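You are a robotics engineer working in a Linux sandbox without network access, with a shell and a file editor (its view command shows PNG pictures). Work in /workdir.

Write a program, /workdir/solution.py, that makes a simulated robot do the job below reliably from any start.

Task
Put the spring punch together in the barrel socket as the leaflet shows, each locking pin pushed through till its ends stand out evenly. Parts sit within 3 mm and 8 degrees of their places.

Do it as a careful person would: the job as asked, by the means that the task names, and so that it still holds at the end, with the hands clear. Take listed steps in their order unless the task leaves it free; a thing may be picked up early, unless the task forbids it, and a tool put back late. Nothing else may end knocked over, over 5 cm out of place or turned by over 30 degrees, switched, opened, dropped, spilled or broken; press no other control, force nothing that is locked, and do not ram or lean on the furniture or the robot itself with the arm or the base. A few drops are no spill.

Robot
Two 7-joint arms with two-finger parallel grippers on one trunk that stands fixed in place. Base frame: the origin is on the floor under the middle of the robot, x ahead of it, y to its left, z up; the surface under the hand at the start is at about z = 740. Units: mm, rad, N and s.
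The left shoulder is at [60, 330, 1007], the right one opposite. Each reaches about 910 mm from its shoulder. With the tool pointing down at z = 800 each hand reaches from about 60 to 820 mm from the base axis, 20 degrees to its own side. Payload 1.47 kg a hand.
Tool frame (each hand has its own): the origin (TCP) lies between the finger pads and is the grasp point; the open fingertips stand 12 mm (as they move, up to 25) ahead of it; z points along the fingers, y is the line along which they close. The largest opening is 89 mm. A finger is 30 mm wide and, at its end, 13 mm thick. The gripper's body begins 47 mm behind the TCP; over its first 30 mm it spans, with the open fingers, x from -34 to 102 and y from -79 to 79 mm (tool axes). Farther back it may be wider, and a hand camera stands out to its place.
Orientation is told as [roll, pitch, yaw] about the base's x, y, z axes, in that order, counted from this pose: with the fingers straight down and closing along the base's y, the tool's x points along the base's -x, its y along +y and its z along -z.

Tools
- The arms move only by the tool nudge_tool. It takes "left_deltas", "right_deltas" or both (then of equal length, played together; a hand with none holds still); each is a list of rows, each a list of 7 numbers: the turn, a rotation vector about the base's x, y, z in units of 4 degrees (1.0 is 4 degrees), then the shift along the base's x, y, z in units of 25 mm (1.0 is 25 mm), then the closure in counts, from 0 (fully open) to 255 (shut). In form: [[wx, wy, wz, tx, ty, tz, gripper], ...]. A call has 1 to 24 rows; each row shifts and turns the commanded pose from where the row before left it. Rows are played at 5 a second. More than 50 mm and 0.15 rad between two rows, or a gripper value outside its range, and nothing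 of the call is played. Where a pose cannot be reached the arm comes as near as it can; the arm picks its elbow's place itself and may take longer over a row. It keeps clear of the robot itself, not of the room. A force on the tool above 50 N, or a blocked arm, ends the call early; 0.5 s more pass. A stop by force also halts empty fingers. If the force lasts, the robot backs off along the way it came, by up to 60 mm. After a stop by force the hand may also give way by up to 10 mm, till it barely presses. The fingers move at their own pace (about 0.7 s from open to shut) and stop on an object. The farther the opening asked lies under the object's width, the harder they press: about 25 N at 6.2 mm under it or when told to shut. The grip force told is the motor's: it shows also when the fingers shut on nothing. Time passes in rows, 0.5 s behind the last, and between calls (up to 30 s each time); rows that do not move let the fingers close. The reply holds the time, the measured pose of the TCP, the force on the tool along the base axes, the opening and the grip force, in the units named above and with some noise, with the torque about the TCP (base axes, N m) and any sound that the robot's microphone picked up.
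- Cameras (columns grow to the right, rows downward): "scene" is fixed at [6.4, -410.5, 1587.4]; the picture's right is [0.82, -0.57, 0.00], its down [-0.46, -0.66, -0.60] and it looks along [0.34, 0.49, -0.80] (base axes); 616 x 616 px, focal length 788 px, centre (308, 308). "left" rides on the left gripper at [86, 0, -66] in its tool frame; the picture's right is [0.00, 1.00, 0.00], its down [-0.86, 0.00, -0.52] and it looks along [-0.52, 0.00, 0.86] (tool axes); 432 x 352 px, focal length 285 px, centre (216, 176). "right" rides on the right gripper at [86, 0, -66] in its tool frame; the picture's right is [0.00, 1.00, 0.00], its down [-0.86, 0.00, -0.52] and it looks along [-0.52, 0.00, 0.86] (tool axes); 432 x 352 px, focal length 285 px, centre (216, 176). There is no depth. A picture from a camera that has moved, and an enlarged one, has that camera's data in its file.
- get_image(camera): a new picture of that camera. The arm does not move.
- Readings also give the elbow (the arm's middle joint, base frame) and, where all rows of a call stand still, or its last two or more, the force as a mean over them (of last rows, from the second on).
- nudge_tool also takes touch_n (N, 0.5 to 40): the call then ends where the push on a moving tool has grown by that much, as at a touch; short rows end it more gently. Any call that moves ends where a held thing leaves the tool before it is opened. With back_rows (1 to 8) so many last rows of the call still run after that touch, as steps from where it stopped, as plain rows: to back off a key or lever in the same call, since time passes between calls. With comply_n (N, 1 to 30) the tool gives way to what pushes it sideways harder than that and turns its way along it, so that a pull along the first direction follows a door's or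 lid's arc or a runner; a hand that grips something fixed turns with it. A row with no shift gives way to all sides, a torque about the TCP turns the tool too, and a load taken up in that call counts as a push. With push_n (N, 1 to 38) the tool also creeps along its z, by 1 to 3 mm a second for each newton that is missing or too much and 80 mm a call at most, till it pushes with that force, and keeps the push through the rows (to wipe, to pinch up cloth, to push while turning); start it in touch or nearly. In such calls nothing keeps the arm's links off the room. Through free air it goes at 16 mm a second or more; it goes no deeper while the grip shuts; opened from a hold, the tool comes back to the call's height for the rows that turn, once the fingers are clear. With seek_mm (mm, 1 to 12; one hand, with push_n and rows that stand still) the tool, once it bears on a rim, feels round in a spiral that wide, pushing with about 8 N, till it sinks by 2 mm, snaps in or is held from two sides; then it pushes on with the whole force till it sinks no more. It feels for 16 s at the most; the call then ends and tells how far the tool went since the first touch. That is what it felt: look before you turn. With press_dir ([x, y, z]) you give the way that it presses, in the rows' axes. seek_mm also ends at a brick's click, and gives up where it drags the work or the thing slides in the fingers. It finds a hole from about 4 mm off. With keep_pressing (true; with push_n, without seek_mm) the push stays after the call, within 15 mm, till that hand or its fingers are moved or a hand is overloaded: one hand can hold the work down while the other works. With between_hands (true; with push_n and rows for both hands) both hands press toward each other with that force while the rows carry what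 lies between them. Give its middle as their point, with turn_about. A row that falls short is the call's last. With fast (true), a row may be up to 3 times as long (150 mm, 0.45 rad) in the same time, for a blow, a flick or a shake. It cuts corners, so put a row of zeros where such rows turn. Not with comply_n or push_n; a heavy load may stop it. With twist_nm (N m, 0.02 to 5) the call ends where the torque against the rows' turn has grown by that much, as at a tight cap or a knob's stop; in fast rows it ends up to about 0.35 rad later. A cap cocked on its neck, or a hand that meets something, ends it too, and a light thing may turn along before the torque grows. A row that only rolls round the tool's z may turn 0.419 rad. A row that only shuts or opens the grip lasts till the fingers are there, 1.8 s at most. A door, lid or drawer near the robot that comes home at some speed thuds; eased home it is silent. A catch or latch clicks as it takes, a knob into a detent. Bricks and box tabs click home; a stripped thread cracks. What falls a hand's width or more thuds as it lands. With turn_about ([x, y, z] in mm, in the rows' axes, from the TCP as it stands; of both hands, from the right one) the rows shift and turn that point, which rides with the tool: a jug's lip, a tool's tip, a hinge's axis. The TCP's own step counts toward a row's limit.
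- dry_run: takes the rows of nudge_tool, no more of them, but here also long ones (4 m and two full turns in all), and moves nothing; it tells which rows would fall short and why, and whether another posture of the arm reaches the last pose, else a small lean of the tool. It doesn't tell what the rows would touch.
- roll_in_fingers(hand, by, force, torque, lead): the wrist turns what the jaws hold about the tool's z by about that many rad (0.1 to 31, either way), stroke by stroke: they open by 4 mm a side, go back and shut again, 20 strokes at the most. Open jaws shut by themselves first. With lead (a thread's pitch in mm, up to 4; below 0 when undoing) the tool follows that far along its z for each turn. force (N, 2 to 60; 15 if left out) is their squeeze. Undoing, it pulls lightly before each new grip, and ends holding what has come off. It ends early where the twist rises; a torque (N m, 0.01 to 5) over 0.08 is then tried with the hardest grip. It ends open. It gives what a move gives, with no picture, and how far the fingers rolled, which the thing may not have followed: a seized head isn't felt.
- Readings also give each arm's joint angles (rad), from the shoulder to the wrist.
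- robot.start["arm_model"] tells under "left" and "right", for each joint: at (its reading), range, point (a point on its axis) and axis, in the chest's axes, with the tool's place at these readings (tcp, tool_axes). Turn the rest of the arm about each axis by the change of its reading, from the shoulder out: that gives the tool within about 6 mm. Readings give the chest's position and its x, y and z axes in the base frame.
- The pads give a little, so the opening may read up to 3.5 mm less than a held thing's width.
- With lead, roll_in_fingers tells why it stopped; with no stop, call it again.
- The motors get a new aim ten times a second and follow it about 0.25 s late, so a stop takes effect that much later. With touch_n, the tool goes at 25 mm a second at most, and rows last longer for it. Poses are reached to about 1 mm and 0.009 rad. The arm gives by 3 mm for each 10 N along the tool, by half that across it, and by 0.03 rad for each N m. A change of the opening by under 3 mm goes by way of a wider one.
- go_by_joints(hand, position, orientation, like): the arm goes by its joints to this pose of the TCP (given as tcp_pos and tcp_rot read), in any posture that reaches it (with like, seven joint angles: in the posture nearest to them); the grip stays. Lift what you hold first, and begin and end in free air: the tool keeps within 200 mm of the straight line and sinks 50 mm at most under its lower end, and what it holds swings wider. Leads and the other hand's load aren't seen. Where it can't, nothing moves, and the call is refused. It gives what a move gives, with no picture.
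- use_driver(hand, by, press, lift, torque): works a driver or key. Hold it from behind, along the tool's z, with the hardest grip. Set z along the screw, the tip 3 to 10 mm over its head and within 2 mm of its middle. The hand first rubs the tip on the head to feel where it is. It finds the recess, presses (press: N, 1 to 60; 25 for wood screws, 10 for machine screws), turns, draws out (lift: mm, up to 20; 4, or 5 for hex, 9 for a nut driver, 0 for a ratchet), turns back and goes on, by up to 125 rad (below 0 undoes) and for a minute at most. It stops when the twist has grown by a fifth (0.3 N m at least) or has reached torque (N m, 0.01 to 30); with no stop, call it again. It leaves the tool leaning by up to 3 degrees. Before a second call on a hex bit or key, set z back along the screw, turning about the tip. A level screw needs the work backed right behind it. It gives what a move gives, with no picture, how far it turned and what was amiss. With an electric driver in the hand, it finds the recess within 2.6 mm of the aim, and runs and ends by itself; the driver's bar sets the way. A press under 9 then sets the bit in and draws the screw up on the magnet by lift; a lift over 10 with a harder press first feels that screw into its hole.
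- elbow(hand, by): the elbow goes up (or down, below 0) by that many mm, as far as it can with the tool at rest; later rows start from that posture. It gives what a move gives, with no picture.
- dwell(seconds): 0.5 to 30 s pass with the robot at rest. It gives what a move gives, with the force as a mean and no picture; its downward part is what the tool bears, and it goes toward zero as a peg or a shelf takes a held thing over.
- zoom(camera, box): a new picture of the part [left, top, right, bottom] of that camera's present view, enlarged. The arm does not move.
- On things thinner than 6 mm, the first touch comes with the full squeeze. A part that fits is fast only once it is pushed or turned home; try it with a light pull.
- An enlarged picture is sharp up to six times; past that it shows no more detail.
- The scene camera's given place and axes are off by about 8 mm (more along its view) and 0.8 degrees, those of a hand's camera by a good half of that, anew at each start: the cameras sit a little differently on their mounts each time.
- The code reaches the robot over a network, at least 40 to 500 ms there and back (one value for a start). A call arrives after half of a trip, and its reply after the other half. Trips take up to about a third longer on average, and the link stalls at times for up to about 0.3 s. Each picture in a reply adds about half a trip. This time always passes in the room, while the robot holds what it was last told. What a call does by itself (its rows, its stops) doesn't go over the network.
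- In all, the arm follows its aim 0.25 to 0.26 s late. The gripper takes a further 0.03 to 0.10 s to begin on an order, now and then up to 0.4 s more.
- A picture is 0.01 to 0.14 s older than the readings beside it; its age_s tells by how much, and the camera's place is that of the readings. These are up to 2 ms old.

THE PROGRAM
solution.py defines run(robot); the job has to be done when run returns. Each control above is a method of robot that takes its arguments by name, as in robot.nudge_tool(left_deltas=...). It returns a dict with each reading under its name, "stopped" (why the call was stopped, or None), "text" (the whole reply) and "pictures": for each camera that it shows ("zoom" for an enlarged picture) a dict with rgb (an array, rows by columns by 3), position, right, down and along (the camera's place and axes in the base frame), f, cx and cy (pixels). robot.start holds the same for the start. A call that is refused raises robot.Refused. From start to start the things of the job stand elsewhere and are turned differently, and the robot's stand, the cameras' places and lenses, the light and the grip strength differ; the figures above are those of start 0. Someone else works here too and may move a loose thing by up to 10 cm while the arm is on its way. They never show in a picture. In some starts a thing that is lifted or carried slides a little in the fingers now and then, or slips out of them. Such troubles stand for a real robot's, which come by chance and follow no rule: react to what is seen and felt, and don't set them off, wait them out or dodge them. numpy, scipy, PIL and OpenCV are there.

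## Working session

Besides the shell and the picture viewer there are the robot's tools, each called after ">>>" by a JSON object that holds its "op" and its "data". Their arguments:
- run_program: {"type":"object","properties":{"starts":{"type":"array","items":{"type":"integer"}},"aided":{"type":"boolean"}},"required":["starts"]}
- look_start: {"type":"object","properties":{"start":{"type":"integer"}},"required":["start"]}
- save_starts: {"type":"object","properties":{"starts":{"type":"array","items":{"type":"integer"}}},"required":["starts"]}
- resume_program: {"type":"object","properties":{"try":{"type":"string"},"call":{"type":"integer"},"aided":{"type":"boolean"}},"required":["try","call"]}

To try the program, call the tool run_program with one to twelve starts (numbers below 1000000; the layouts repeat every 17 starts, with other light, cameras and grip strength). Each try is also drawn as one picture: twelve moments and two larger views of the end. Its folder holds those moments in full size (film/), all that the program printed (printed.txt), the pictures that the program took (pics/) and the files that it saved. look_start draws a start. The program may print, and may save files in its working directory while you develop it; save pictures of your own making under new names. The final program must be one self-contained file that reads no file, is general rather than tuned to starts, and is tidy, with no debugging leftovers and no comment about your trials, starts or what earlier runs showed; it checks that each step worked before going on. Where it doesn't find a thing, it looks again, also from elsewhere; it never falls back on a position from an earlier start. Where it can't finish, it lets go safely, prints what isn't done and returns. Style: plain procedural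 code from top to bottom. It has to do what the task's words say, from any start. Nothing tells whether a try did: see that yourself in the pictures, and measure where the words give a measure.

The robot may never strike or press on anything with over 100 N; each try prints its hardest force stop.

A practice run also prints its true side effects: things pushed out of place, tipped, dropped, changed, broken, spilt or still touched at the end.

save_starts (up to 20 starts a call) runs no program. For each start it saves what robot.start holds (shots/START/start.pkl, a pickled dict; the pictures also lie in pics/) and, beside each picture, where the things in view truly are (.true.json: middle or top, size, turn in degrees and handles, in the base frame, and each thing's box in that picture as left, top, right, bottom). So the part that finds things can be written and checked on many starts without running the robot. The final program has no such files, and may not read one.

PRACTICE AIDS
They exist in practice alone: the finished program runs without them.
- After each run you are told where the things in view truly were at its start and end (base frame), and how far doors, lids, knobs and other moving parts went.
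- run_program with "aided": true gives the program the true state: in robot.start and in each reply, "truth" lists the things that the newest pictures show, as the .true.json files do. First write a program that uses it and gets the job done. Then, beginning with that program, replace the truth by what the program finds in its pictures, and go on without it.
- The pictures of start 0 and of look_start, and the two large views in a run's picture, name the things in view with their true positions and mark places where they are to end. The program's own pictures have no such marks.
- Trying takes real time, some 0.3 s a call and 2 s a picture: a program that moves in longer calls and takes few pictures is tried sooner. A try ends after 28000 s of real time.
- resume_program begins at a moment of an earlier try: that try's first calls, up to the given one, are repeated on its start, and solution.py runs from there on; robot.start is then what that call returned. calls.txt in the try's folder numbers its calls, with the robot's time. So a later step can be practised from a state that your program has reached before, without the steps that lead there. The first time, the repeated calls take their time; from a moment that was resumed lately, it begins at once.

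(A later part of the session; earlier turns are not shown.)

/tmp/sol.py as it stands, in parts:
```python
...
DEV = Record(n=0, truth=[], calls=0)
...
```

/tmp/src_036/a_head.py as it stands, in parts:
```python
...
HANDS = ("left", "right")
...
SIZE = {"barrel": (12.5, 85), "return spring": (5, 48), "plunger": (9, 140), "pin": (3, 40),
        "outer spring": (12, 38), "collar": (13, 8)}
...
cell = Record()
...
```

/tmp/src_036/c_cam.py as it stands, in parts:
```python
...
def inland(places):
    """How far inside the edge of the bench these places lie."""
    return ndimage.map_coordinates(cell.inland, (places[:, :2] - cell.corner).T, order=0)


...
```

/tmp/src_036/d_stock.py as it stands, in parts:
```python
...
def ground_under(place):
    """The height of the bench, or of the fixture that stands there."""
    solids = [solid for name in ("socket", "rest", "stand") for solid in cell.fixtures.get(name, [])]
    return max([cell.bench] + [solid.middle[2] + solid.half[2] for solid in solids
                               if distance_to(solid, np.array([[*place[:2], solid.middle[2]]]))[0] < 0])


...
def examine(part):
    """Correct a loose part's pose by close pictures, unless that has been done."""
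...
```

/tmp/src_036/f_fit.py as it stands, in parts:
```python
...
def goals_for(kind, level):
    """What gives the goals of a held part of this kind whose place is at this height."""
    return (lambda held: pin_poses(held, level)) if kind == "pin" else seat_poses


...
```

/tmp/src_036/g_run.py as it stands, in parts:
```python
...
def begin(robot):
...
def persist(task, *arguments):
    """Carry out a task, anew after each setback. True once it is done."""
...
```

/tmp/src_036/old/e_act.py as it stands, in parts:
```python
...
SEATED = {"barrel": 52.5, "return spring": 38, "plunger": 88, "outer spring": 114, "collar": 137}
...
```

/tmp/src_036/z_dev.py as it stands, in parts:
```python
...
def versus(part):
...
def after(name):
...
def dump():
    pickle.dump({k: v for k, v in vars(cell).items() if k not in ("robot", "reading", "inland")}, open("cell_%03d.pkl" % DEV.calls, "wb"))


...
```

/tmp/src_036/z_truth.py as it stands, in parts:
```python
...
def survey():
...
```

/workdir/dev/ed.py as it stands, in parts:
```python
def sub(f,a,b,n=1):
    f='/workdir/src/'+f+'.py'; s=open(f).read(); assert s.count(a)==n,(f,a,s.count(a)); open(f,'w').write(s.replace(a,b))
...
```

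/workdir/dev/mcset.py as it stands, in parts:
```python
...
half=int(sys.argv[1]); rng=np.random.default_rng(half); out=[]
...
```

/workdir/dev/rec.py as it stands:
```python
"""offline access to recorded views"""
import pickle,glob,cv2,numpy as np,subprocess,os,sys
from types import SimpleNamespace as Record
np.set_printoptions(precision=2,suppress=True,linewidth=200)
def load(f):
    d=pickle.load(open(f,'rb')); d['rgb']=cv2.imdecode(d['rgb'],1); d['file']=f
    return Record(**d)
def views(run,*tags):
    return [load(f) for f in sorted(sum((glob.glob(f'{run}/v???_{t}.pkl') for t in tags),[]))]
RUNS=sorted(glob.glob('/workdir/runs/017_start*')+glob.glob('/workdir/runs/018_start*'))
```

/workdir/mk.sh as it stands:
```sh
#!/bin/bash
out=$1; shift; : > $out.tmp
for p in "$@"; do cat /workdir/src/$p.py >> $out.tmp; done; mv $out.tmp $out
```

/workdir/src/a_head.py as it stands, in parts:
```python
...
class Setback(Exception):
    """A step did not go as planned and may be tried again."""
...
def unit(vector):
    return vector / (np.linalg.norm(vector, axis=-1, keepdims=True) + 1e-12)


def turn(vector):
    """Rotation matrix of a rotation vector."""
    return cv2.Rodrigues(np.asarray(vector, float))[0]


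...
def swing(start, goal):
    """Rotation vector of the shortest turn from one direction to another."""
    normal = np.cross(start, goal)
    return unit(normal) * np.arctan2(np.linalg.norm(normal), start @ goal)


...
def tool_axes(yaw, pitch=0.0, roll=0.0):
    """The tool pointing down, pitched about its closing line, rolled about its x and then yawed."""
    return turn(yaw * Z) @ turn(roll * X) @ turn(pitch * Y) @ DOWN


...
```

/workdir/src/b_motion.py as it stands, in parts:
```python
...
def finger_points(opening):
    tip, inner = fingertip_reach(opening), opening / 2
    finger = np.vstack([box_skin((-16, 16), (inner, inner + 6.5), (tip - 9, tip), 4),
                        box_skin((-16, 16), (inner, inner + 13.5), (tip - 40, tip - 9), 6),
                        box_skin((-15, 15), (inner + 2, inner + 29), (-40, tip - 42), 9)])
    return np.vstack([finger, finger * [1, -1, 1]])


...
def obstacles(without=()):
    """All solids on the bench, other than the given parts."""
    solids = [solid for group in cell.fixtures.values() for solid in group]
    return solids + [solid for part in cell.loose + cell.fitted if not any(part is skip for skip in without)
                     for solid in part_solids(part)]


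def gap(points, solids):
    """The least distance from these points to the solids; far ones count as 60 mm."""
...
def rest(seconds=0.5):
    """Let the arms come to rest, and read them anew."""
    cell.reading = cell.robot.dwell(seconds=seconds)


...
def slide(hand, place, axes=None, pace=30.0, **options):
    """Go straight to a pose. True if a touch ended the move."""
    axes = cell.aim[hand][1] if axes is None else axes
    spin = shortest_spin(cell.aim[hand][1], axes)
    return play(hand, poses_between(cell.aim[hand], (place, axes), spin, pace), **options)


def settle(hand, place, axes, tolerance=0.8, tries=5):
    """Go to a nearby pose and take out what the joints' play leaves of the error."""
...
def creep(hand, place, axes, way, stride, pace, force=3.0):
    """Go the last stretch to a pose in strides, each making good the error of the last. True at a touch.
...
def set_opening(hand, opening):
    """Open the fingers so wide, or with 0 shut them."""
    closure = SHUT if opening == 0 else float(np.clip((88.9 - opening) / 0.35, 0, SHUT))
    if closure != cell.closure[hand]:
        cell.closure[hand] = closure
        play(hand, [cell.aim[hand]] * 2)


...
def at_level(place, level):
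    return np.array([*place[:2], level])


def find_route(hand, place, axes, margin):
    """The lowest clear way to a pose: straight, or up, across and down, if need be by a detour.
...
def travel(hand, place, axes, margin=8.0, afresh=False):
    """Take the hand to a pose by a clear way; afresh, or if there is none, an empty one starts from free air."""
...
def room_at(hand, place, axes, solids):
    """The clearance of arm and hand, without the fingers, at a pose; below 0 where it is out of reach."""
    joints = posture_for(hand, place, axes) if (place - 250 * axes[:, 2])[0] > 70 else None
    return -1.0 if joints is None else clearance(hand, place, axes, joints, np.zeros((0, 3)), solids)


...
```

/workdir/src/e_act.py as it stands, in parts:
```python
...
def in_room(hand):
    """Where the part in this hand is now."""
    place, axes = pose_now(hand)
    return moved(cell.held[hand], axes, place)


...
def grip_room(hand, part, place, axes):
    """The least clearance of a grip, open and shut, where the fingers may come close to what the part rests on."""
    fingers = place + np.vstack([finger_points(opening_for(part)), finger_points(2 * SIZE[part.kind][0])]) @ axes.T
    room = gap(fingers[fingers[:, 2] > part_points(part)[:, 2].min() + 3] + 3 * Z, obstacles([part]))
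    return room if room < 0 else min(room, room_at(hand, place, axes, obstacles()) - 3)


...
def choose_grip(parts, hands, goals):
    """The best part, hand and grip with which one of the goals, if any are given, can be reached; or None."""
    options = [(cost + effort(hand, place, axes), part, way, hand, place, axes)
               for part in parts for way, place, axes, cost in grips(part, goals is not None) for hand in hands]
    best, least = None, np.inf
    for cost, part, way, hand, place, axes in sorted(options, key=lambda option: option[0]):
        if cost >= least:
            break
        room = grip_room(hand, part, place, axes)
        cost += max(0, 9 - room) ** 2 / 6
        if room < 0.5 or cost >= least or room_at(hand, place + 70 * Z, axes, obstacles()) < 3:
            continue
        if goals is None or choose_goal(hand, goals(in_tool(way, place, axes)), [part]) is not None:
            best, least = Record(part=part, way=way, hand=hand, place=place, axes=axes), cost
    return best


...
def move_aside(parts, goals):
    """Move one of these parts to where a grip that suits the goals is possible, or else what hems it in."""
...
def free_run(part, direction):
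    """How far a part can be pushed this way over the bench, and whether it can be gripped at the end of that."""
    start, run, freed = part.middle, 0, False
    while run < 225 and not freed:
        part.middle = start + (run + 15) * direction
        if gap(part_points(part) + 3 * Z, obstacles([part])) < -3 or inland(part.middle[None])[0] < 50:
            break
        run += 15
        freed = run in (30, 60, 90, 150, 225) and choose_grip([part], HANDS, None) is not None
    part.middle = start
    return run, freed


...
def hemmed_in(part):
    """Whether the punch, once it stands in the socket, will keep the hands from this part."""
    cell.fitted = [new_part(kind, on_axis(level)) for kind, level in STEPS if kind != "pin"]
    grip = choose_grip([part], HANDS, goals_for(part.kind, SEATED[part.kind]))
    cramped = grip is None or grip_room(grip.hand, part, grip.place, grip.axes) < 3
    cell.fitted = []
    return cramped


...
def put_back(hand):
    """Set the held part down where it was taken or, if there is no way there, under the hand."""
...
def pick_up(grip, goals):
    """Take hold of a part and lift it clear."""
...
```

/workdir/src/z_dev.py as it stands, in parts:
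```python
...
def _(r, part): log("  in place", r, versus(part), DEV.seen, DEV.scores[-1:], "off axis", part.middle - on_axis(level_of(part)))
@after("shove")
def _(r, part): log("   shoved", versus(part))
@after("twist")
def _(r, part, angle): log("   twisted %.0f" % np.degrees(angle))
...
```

```bash
cd /workdir && grep -n -E "DROP|SETBACK|stock return|examine" runs/036_start280/log.txt | cut -c1-170 | head -30; ./py - <<'E'
from off import *
for f in sorted(glob.glob('runs/036_start280/v*_overview.pkl'))[24:60]:
    d=pickle.load(open(f,'rb')); t=[(t['centre'],t['tilt'],t['yaw']) for t in d['truth'] if t['name']=='return spring']
    if t: print(f[-17:],t)
d=pickle.load(open(sorted(glob.glob('runs/036_start280/cell*.pkl'))[-1],'rb')); print(d['socket'],[(s.middle,s.axes[:,0]) for s in d['fixtures']['stand']],[(s.middle) for s in d['fixtures']['leaflet']])
E
```

```text
11:[45 t59 v12]    stock return spring at [361.3 107.9 768. ] err [-0.7 -2.1  0. ] tilt 0/0 0.55
22:[95 t166 v27]    stock return spring at [361.7 111.3 768. ] err [-0.3  1.3  0. ] tilt 0/0 0.60
26:[105 t215 v30]    examine barrel at [500.5  95.7 782.5] err [-0.5 -1.3  0.5] tilt 0/0 bore err 0.0 0.92
31:[127 t246 v33]    DROP barrel [498.9  95.3 837.6]
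32:[128 t248 v33] SETBACK dropped on purpose: barrel | play < travel < go_before < fit_upright < do_step
41:[184 t324 v48]    stock return spring at [362.6 111.2 768. ] err [0.6 1.2 0. ] tilt 0/0 0.57
43:[194 t374 v51]    examine barrel at [499.4  96.3 782.5] err [0.4 0.3 0.5] tilt 0/0 bore err 0.5 0.92
54:[261 t477 v62]    examine return spring at [362.5 109.8 768. ] err [ 0.5 -0.2  0. ] tilt 0/0 0.61
58:[280 t508 v63]    DROP return spring [339.6  -1.7 934. ]
60:[281 t510 v63] SETBACK dropped on purpose: return spring | play < travel < go_before < fit_upright < do_step
69:[331 t581 v76]    stock return spring NONE None
76:[373 t663 v88]    stock return spring NONE None
78:[373 t663 v88] SETBACK the return spring is not to be seen | take < fit_upright < do_step
87:[422 t759 v101]    stock return spring at [354.9 183.1 761. ] err [169.9 332.1 710. ] tilt 90/90 yaw err -107.4 0.09
89:[431 t806 v104]    examine FAILED return spring at [354.9 183.1 761. ] err [169.9 332.1 710. ] tilt 90/90 yaw err -107.4 [0.01] 0.61
90:[431 t806 v104] SETBACK the return spring is not where it seemed to be | examine < take < fit_upright < do_step
99:[480 t878 v117]    stock return spring at [395.6 180.8 745. ] err [210.6 329.8 694. ] tilt 90/90 yaw err -99.4 0.10
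101:[489 t924 v120]    examine FAILED return spring at [395.6 180.8 745. ] err [210.6 329.8 694. ] tilt 90/90 yaw err -99.4 [0.03] 0.61
102:[489 t924 v120] SETBACK the return spring is not where it seemed to be | examine < take < fit_upright < do_step
111:[538 t992 v133]    stock return spring NONE None
118:[580 t1076 v145]    stock return spring at [397.5 118.8 745. ] err [212.5 267.8 694. ] tilt 90/90 yaw err -99.1 0.07
120:[589 t1122 v148]    examine FAILED return spring at [397.5 118.8 745. ] err [212.5 267.8 694. ] tilt 90/90 yaw err -99.1 [0.01] 0.61
121:[589 t1122 v148] SETBACK the return spring is not where it seemed to be | examine < take < fit_upright < do_step
130:[638 t1193 v161]    stock return spring at [393.7 101.7 750.2] err [208.7 250.7 699.2] tilt 85/90 yaw err -99.8 0.13
132:[647 t1238 v164]    examine FAILED return spring at [393.7 101.7 750.2] err [208.7 250.7 699.2] tilt 85/90 yaw err -99.8 [0.02] 0.61
133:[647 t1238 v164] SETBACK the return spring is not where it seemed to be | examine < take < fit_upright < do_step
142:[696 t1307 v177]    stock return spring NONE None
149:[738 t1393 v189]    stock return spring at [398.6 108.2 764. ] err [213.6 257.2 713. ] tilt 0/90 0.08
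151:[747 t1440 v192]    examine FAILED return spring at [398.6 108.2 764. ] err [213.6 257.2 713. ] tilt 0/90 [0.0] 0.61
152:[747 t1440 v192] SETBACK the return spring is not where it seemed to be | examine < take < fit_upright < do_step
v065_overview.pkl [([185.0, -149.0, 51.0], 90, -81.0)]
v066_overview.pkl [([185.0, -149.0, 51.0], 90, -81.0)]
v067_overview.pkl [([185.0, -149.0, 51.0], 90, -81.0)]
v068_overview.pkl [([185.0, -149.0, 51.0], 90, -81.0)]
v069_overview.pkl [([185.0, -149.0, 51.0], 90, -81.0)]
v070_overview.pkl [([185.0, -149.0, 51.0], 90, -81.0)]
v071_overview.pkl [([185.0, -149.0, 51.0], 90, -81.0)]
v072_overview.pkl [([185.0, -149.0, 51.0], 90, -81.0)]
v073_overview.pkl [([185.0, -149.0, 51.0], 90, -81.0)]
v074_overview.pkl [([185.0, -149.0, 51.0], 90, -81.0)]
v075_overview.pkl [([185.0, -149.0, 51.0], 90, -81.0)]
v076_overview.pkl [([185.0, -149.0, 51.0], 90, -81.0)]
v077_overview.pkl [([185.0, -149.0, 51.0], 90, -81.0)]
v078_overview.pkl [([185.0, -149.0, 51.0], 90, -81.0)]
v079_overview.pkl [([185.0, -149.0, 51.0], 90, -81.0)]
v080_overview.pkl [([185.0, -149.0, 51.0], 90, -81.0)]
v081_overview.pkl [([185.0, -149.0, 51.0], 90, -81.0)]
v082_overview.pkl [([185.0, -149.0, 51.0], 90, -81.0)]
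v083_overview.pkl [([185.0, -149.0, 51.0], 90, -81.0)]
v084_overview.pkl [([185.0, -149.0, 51.0], 90, -81.0)]
v085_overview.pkl [([185.0, -149.0, 51.0], 90, -81.0)]
v086_overview.pkl [([185.0, -149.0, 51.0], 90, -81.0)]
v087_overview.pkl [([185.0, -149.0, 51.0], 90, -81.0)]
v088_overview.pkl [([185.0, -149.0, 51.0], 90, -81.0)]
v090_overview.pkl [([185.0, -149.0, 51.0], 90, -81.0)]
v091_overview.pkl [([185.0, -149.0, 51.0], 90, -81.0)]
v092_overview.pkl [([185.0, -149.0, 51.0], 90, -81.0)]
v093_overview.pkl [([185.0, -149.0, 51.0], 90, -81.0)]
v094_overview.pkl [([185.0, -149.0, 51.0], 90, -81.0)]
v095_overview.pkl [([185.0, -149.0, 51.0], 90, -81.0)]
v096_overview.pkl [([185.0, -149.0, 51.0], 90, -81.0)]
v097_overview.pkl [([185.0, -149.0, 51.0], 90, -81.0)]
v098_overview.pkl [([185.0, -149.0, 51.0], 90, -81.0)]
v099_overview.pkl [([185.0, -149.0, 51.0], 90, -81.0)]
v100_overview.pkl [([185.0, -149.0, 51.0], 90, -81.0)]
v101_overview.pkl [([185.0, -149.0, 51.0], 90, -81.0)]
[ 316.94 -110.3   740.  ] [(array([362.24, 113.45, 748.  ]), array([ 0.01, -1.  ,  0.  ])), (array([363.11,  53.45, 765.  ]), array([ 0.01, -1.  ,  0.  ]))] [array([ 617.72, -237.48,  854.45])]
```

```bash
cd /workdir && sleep 330; cat /tmp/o0.txt /tmp/o1.txt | sort -k2,2 | awk '$2>=40'; cat /tmp/o0.txt /tmp/o1.txt | cut -c1-4 | sort | uniq -c; pgrep -f mc.py
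```

```text
ok   040 283 ret near stand 0.3: push 59@0 lean 0.50  24s
ok   041 283 pin near socket 3.6: push 29@0 lean 0.00  8s
ok   042 239 ret near outer spring 0.1: moved outer spring  5s
ok   043 239 ret near outer spring 0.0: moved outer spring  8s
ok   044 239 pin near leaflet 0.0: push 89@0 lean 0.00  42s
ok   045 239 pin near socket 8.2: push 29@30 lean 0.00  11s
ok   046 241 ret near stand 4.4: push 29@30 lean 0.54  13s
ok   048 243 ret near socket 4.9: push 29@0 lean 0.00  10s
ok   049 243 ret near socket 0.3: push 29@0 lean 0.00  19s
ok   050 243 pin near stand 0.7: push 89@0 lean 0.00  10s
ok   051 243 pin near rest 51.9: push 59@30 lean 0.50  26s
ok   052 245 ret near stand 1.9: push 29@60 lean 0.00  22s
ok   053 245 ret near socket 0.1: push 29@0 lean 0.00  13s
ok   054 245 pin near stand 13.0: push 29@0 lean 0.00  10s
ok   055 245 pin near leaflet 0.1: push 29@0 lean 0.00  14s
ok   056 249 ret near stand 10.9: push 29@0 lean 0.20  20s
ok   057 249 ret near socket 7.7: push 29@30 lean 0.20  20s
ok   058 253 ret near stand 2.7: push 29@0 lean 0.50  17s
ok   059 253 ret near stand 0.4: push 29@60 lean 0.00  16s
ok   060 253 pin near socket 0.3: push 14@0 lean 0.80 push 14@0 lean 0.20 push 29@0 lean 0.50 push 29@30 lean 0.00  127s
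ok   061 253 pin near socket 0.6: push 59@30 lean 0.50  25s
ok   062 271 ret near socket 2.2: push 59@0 lean 0.00  17s
ok   063 271 ret near stand 9.8: push 29@60 lean 0.00  24s
ok   064 271 pin near rest 1.6: push 29@0 lean 0.45  7s
ok   065 273 ret near stand 14.9: push 29@0 lean 0.20  10s
ok   066 273 ret near socket 3.7: push 29@0 lean 0.00  16s
ok   067 273 pin near socket 0.9: push 29@0 lean 1.10 push 29@0 lean 0.50  55s
ok   068 273 pin near rest 3.8: push 29@30 lean 0.20  11s
ok   069 277 ret near stand 0.1: push 29@0 lean 0.50  19s
ok   071 280 ret near socket 0.2: push 59@0 lean 0.20  25s
ok   073 282 ret near stand 0.4: push 89@0 lean 0.50 push 59@0 lean 0.00  49s
ok   075 282 pin near socket 0.1: push 29@0 lean 0.50  14s
FAIL 047 241 ret near stand 0.3:  33s
      5 FAIL
     68 ok  
6676
6678
6679
6680
6681
6682
6683
```

```bash
cd /workdir && ./py - <<'E'
from ed import *
sub('e_act','''        freed = run in (30, 60, 90, 150, 225) and choose_grip([part], HANDS, None) is not None
''','''        grip = choose_grip([part], HANDS, None) if run in (30, 60, 90, 150, 225) else None
        freed = grip is not None and grip.room > 2
''')
sub('e_act','Record(part=part, way=way, hand=hand, place=place, axes=axes), cost','Record(part=part, way=way, hand=hand, place=place, axes=axes, room=room), cost')
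sub('e_act','cramped = grip is None or grip_room(grip.hand, part, grip.place, grip.axes) < 3\n    cell.fitted = []\n    return cramped','cell.fitted = []\n    return grip is None or grip.room < 3')
sub('z_dev','''@after("shove")
def _(r, part): log("   shoved", versus(part))
''','''@after("choose_shove")
def _(r, part):
    dump(); log("   choose shove", versus(part), r and (r[0], r[1], "lean %.2f" % np.arccos(-r[2][2, 2]), "way", r[3], "skew %.0f" % np.degrees(np.arccos(min(1, abs(unit(r[3]) @ part.axis))))), "cpu %.0f" % (time.process_time() - DEV.t0))
''')
E
cat > src/z_cramp.py <<'E'


# ================================================================ DEV: parts dropped beside walls
DROPS = 0
def drop_at_wall(hand, rng):
    held = cell.held[hand]; radius = SIZE[held.kind][0]
    names = ["stand", "stand", "socket", "rest"] if held.kind == "pin" else ["stand", "stand", "socket"]
    for _ in range(12):
        name = rng.choice([n for n in names if n in cell.fixtures]); s = cell.fixtures[name][int(name == "stand" and rng.random() < .6)]
        k = rng.integers(2); out = s.axes[:, k] * rng.choice([-1, 1]); along = s.axes[:, 1 - k]
        spot = s.middle + out * (s.half[k] + radius + rng.uniform(.5, 2.5)) + along * s.half[1 - k] * rng.uniform(-.7, .7)
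        if ground_under(spot) > cell.bench or inland(spot[None])[0] < 70: continue
        solids = obstacles()
        for level in np.arange(8, 100, 6):
            for _ in range(60):
                tilt = 0 if held.kind == "pin" else rng.uniform(0, .6)
                axis = turn(rng.normal(0, .08) * Z) @ (along * rng.choice([-1, 1]) * np.cos(tilt) + Z * np.sin(tilt))
                axes = tool_axes(rng.uniform(0, 6.28)); axes = turn(rng.uniform(-.9, .9) * axis) @ turn(swing(axes @ held.axis, axis)) @ axes
                if axes[2, 2] > -.45: continue
                place = at_level(spot, cell.bench + level + 24 * np.sin(tilt)) - axes @ held.middle
                pts = place + np.vstack([finger_points(2 * radius + 8), finger_points(2 * radius)]) @ axes.T
                if gap(pts, solids) < 2.5 or pts[:, 2].min() < cell.bench + 3 or room_at(hand, place, axes, solids) < 6: continue
                if room_at(hand, place + 60 * Z, axes, solids) < 8 or find_route(hand, place + 60 * Z, axes, 8) is None: continue
                travel(hand, place + 60 * Z, axes); settle(hand, place + 60 * Z, axes)
                creep(hand, place, axes, -60 * Z, 20, 5)
                log("   DROP at", name, in_room(hand).middle)
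                cell.held[hand] = None; set_opening(hand, 2 * radius + 6); rest(1)
                slide(hand, cell.aim[hand][0] + 60 * Z, pace=10)
                return
    put_back(hand)


def _run(robot):
    begin(robot)
    persist(clear_hands); persist(get_bearings)
    rng = np.random.default_rng(int(cell.reading["time_s"] * 10))
    for kind in ("pin", "return spring"):
        spare = []
        for turn_no in range(4):
            def fetch():
                if cell.attempt or turn_no: survey()
                parts = [p for p in cell.loose if p.kind == kind]
                if kind == "pin" and len(parts) > 1:
                    if not spare: spare.append(max(parts, key=lambda p: np.linalg.norm(p.middle - cell.socket)).middle)
                DEV.spare = spare[0] if spare else None
                DEV.hand = take(kind, goals_for(kind, SEATED[kind]))
            if not persist(fetch):
                log("GAVE UP", kind); persist(clear_hands); break
            log("GOT", kind, turn_no)
            try:
                put_back(DEV.hand) if turn_no == 3 else drop_at_wall(DEV.hand, rng)
            except (Setback, cell.robot.Refused) as e:
                log("drop failed", e); persist(clear_hands)
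    persist(clear_hands)


def take(kind, goals):
    for _ in range(5):
        parts = [part for part in cell.loose if part.kind == kind and not (DEV.spare is not None and np.linalg.norm(part.middle - DEV.spare) < 10)]
        if not parts:
            raise Setback("the %s is not to be seen" % kind)
        for part in parts:
            examine(part)
        grip = choose_grip(parts, HANDS, goals)
        if grip is None:
            move_aside(parts, goals)
            continue
        pick_up(grip, goals)
        return grip.hand
    raise Setback("no way to take the " + kind)
E
sed -n '/^def hemmed_in/,/^def make_room/p' src/e_act.py; cat /tmp/o0.txt /tmp/o1.txt | sort -k2,2 | awk '$2>=70'; pgrep -f mc.py | wc -l
```

```text
def hemmed_in(part):
    """Whether the punch, once it stands in the socket, will keep the hands from this part."""
    cell.fitted = [new_part(kind, on_axis(level)) for kind, level in STEPS if kind != "pin"]
    grip = choose_grip([part], HANDS, goals_for(part.kind, SEATED[part.kind]))
    cell.fitted = []
    return grip is None or grip.room < 3


def make_room():
ok   070 280 ret near stand 0.5: push 29@30 lean 0.50  19s
ok   071 280 ret near socket 0.2: push 59@0 lean 0.20  25s
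ok   072 282 ret near socket 0.4: push 14@0 lean 0.66 push 29@30 lean 0.00  46s
ok   073 282 ret near stand 0.4: push 89@0 lean 0.50 push 59@0 lean 0.00  49s
ok   074 282 pin near socket 9.1: push 29@0 lean 0.00  11s
ok   075 282 pin near socket 0.1: push 29@0 lean 0.50  14s
ok   076 285 ret near socket 7.0: push 59@0 lean 0.00  16s
ok   077 285 ret near socket 0.2: push 29@0 lean 0.45  12s
ok   078 282 pin near stand 1.0: push 59@0 lean 0.50  15s
ok   079 277 ret near stand 0.9: push 29@30 lean 0.50  15s
ok   080 277 ret near stand -0.0: push 29@0 lean 0.50 moved outer spring  19s
ok   081 285 ret near stand 1.1: push 14@60 lean 0.80 push 29@0 lean 0.50  53s
ok   082 253 ret near stand 1.8: push 29@0 lean 0.50  15s
ok   083 249 ret near stand 7.2:  1s
FAIL 084 247 ret near socket -0.4:  18s
0
```

```bash
cd /workdir && ./mk.sh solution.py a_head b_motion c_cam d_fit d_stock e_act f_fit g_run z_dev z_cramp && python3 -c "import ast;ast.parse(open('solution.py').read())" && timeout 500 ./py dev/fake.py 0 2 | tail -8
```

```text
The punch is assembled.
  cpu 17 t 720 {'calls': 428, 'pics': 80, 'nolook': 0}
#### layout 2
  set down barrel [140.  120.   12.5]
  set down barrel [140.  120.   42.5]
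  set down collar [110.  90.   4.]
The punch is assembled.
  cpu 26 t 891 {'calls': 519, 'pics': 92, 'nolook': 0}
```

>>> {"op": "run_program", "data": {"starts": [286,288,289,290,292,294], "aided": true}}

```text
start 286: the program ran to its end; ended at 6601 s after 3245 calls; force stops 0; side effects: none; picture: runs/038_start286/film.png
truly, at the start (base frame, mm): drilled barrel middle [498.0, 96.0, 782.0], turned 28.0 degrees; return spring middle [672.0, 177.0, 768.0], turned -108.0 degrees; pointed plunger middle [654.0, 122.0, 816.0], turned -108.0 degrees; locking pin middle [549.0, 165.0, 743.0], turned -139.0 degrees; outer spring middle [495.0, 44.0, 759.0], turned -85.0 degrees; brass collar middle [620.0, 4.0, 744.0], turned 35.0 degrees; locking pin middle [683.0, -79.0, 743.0], turned -5.0 degrees; pin rest middle [577.0, -110.0, 752.0], turned -90.0 degrees; plunger stand middle [673.0, 179.0, 765.0], turned -108.0 degrees
truly, at the end (base frame, mm): drilled barrel middle [498.0, 96.0, 782.0], turned 28.0 degrees; return spring middle [541.0, -26.0, 745.0], turned -91.0 degrees; pointed plunger middle [636.0, 130.0, 816.0], turned -106.0 degrees; locking pin middle [637.0, -128.0, 743.0], turned -86.0 degrees; outer spring middle [495.0, 44.0, 759.0], turned -85.0 degrees; brass collar middle [620.0, 4.0, 744.0], turned 35.0 degrees; locking pin middle [683.0, -79.0, 743.0], turned -5.0 degrees
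Setback: no way to take the pin
Setback: no way to take the pin
Setback: no way to take the pin
Setback: no way to take the pin
Setback: no way to take the return spring
Setback: no free spot for the return spring
Setback: no free spot for the return spring

start 288: the program ran to its end; ended at 9755 s after 4104 calls; force stops 0; side effects: none; picture: runs/038_start288/film.png
truly, at the start (base frame, mm): drilled barrel middle [387.0, 87.0, 782.0], turned -21.0 degrees; return spring middle [398.0, 220.0, 768.0], turned -72.0 degrees; pointed plunger middle [416.0, 164.0, 816.0], turned -72.0 degrees; locking pin middle [461.0, -258.0, 743.0], turned -126.0 degrees; outer spring middle [524.0, -71.0, 759.0], turned 108.0 degrees; brass collar middle [543.0, 321.0, 744.0], turned -19.0 degrees; locking pin middle [513.0, 104.0, 743.0], turned -123.0 degrees; pin rest middle [377.0, -160.0, 752.0], turned -90.0 degrees; plunger stand middle [397.0, 222.0, 765.0], turned -72.0 degrees; leaflet middle [700.0, 34.0, 873.0], turned -97.0 degrees
truly, at the end (base frame, mm): drilled barrel middle [310.0, 157.0, 753.0], turned -62.0 degrees; pointed plunger middle [407.0, 183.0, 816.0], turned -75.0 degrees; locking pin middle [461.0, -258.0, 743.0], turned -126.0 degrees; outer spring middle [524.0, -71.0, 759.0], turned 108.0 degrees; brass collar middle [543.0, 321.0, 744.0], turned -19.0 degrees; locking pin middle [391.0, 147.0, 743.0], turned 14.0 degrees; scrap tray middle [492.0, -550.0, 754.0], turned -90.0 degrees
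Setback: stopped in row 6 (left hand): the arm was blocked; the commanded pose is now the measured one
Setback: the pin is not where it seemed to be
Setback: no way to take the pin
Setback: no way to take the pin
Setback: no way to take the pin
Setback: no way to take the pin
Setback: no way to take the pin
Setback: no way to take the pin
Setback: the barrel slipped out of the fingers
Setback: the return spring is not to be seen
Setback: the return spring is not where it seemed to be
Setback: the return spring is not where it seemed to be
Setback: the return spring is not where it seemed to be
Setback: the return spring is not where it seemed to be
Setback: the return spring is not to be seen
Setback: the return spring is not where it seemed to be
Setback: the return spring is not where it seemed to be
Setback: the return spring is not to be seen
Setback: the return spring is not to be seen

start 289: the program ran to its end; ended at 3286 s after 1671 calls; force stops 1, the hardest at 50 N; side effects: none; picture: runs/038_start289/film.png
truly, at the start (base frame, mm): drilled barrel middle [449.0, 73.0, 782.0], turned -78.0 degrees; return spring middle [374.0, 162.0, 768.0], turned -88.0 degrees; pointed plunger middle [375.0, 104.0, 816.0], turned -88.0 degrees; locking pin middle [241.0, -180.0, 743.0], turned -90.0 degrees; outer spring middle [423.0, -129.0, 759.0], turned 65.0 degrees; brass collar middle [254.0, 58.0, 744.0], turned -128.0 degrees; locking pin middle [238.0, -117.0, 743.0], turned 158.0 degrees; plunger stand middle [374.0, 164.0, 765.0], turned -88.0 degrees; pin rest middle [327.0, -160.0, 752.0], turned -90.0 degrees; leaflet middle [653.0, -10.0, 873.0], turned -99.0 degrees
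truly, at the end (base frame, mm): drilled barrel middle [449.0, 73.0, 782.0], turned -78.0 degrees; return spring middle [455.0, -40.0, 745.0], turned -178.0 degrees; pointed plunger middle [375.0, 119.0, 816.0], turned -93.0 degrees; locking pin middle [241.0, -180.0, 743.0], turned -90.0 degrees; brass collar middle [254.0, 58.0, 744.0], turned -128.0 degrees; locking pin middle [279.0, -115.0, 743.0], turned -178.0 degrees; scrap tray middle [442.0, -550.0, 754.0], turned -90.0 degrees; leaflet middle [641.0, -750.0, 873.0], turned -90.0 degrees
Setback: stopped in row 1 (right hand): the force on the tool passed its limit at 50 N (the readings are from after the stop); the commanded pose is now the measured one
Setback: no way to take the return spring

start 290: the program ran to its end; ended at 3526 s after 1873 calls; force stops 0; side effects: sp inner on the floor; picture: runs/038_start290/film.png
truly, at the start (base frame, mm): drilled barrel middle [412.0, 240.0, 782.0], turned -179.0 degrees; return spring middle [283.0, 102.0, 768.0], turned -69.0 degrees; pointed plunger middle [304.0, 48.0, 816.0], turned -69.0 degrees; locking pin middle [385.0, -199.0, 743.0], turned 111.0 degrees; outer spring middle [346.0, -37.0, 759.0], turned 70.0 degrees; brass collar middle [320.0, -193.0, 744.0], turned 68.0 degrees; locking pin middle [249.0, -62.0, 743.0], turned -32.0 degrees; plunger stand middle [282.0, 104.0, 765.0], turned -69.0 degrees; leaflet middle [615.0, -118.0, 873.0], turned -98.0 degrees; pin rest middle [327.0, -260.0, 752.0], turned -90.0 degrees
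truly, at the end (base frame, mm): drilled barrel middle [412.0, 240.0, 782.0], turned -179.0 degrees; pointed plunger middle [308.0, 61.0, 816.0], turned -68.0 degrees; locking pin middle [385.0, -199.0, 743.0], turned 111.0 degrees; outer spring middle [346.0, -37.0, 759.0], turned 70.0 degrees; brass collar middle [320.0, -193.0, 744.0], turned 68.0 degrees; locking pin middle [348.0, 27.0, 743.0], turned 11.0 degrees; scrap tray middle [442.0, -650.0, 754.0], turned -90.0 degrees
Setback: no way to take the pin
Setback: the return spring is not where it seemed to be
Setback: the return spring is not where it seemed to be
Setback: the return spring is not where it seemed to be
Setback: the return spring is not where it seemed to be
Setback: the return spring is not where it seemed to be
Setback: the return spring is not to be seen
Setback: the return spring is not where it seemed to be
Setback: the return spring is not to be seen
Setback: the return spring is not where it seemed to be
Setback: the return spring is not where it seemed to be

start 292: the program ran to its end; ended at 3293 s after 1585 calls; force stops 0; side effects: none; picture: runs/038_start292/film.png
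truly, at the start (base frame, mm): drilled barrel middle [482.0, 63.0, 782.0], turned -71.0 degrees; return spring middle [394.0, 41.0, 768.0], turned -82.0 degrees; pointed plunger middle [402.0, -16.0, 816.0], turned -82.0 degrees; locking pin middle [277.0, -370.0, 743.0], turned 80.0 degrees; outer spring middle [375.0, -154.0, 759.0], turned -124.0 degrees; brass collar middle [243.0, 44.0, 744.0], turned 90.0 degrees; locking pin middle [248.0, -55.0, 743.0], turned -101.0 degrees; plunger stand middle [394.0, 43.0, 765.0], turned -82.0 degrees; pin rest middle [327.0, -260.0, 752.0], turned -90.0 degrees; leaflet middle [608.0, -210.0, 873.0], turned -82.0 degrees
truly, at the end (base frame, mm): drilled barrel middle [482.0, 63.0, 782.0], turned -71.0 degrees; return spring middle [425.0, 157.0, 745.0], turned 100.0 degrees; pointed plunger middle [402.0, -16.0, 816.0], turned -82.0 degrees; locking pin middle [277.0, -370.0, 743.0], turned 80.0 degrees; outer spring middle [375.0, -154.0, 759.0], turned -124.0 degrees; brass collar middle [243.0, 44.0, 744.0], turned 90.0 degrees; scrap tray middle [442.0, -650.0, 754.0], turned -90.0 degrees
Setback: no way to take the pin
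Setback: no way to take the pin
Setback: no way to take the pin
Setback: no way to take the pin
Setback: no way to take the pin
Setback: no way to take the pin
Setback: no way to take the pin
Setback: no way to take the pin
Setback: no way to take the pin
Setback: no way to take the pin
Setback: the fingers came down on something at the return spring
Setback: the fingers came down on something at the return spring
Setback: the fingers came down on something at the return spring
Setback: the fingers came down on something at the return spring
Setback: no way to take the return spring
Setback: no way to take the return spring

start 294: the program ran to its end; ended at 1822 s after 988 calls; force stops 0; side effects: none; picture: runs/038_start294/film.png
truly, at the start (base frame, mm): drilled barrel middle [271.0, 49.0, 782.0], turned 78.0 degrees; return spring middle [429.0, 77.0, 768.0], turned -110.0 degrees; pointed plunger middle [409.0, 22.0, 816.0], turned -110.0 degrees; locking pin middle [260.0, -370.0, 743.0], turned 33.0 degrees; outer spring middle [315.0, 20.0, 759.0], turned -83.0 degrees; brass collar middle [295.0, -28.0, 744.0], turned -14.0 degrees; locking pin middle [250.0, -91.0, 743.0], turned -34.0 degrees; pin rest middle [327.0, -260.0, 752.0], turned -90.0 degrees; plunger stand middle [430.0, 79.0, 765.0], turned -110.0 degrees; leaflet middle [654.0, -77.0, 873.0], turned -103.0 degrees
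truly, at the end (base frame, mm): drilled barrel middle [271.0, 49.0, 782.0], turned 78.0 degrees; return spring middle [456.0, -15.0, 745.0], turned 117.0 degrees; pointed plunger middle [409.0, 22.0, 816.0], turned -110.0 degrees; locking pin middle [260.0, -370.0, 743.0], turned 33.0 degrees; outer spring middle [315.0, 20.0, 759.0], turned -83.0 degrees; brass collar middle [457.0, -110.0, 744.0], turned -14.0 degrees; locking pin middle [298.0, -213.0, 743.0], turned 172.0 degrees; scrap tray middle [442.0, -650.0, 754.0], turned -90.0 degrees; pin rest middle [326.0, -261.0, 752.0], turned -91.0 degrees
Setback: no way to take the return spring
```

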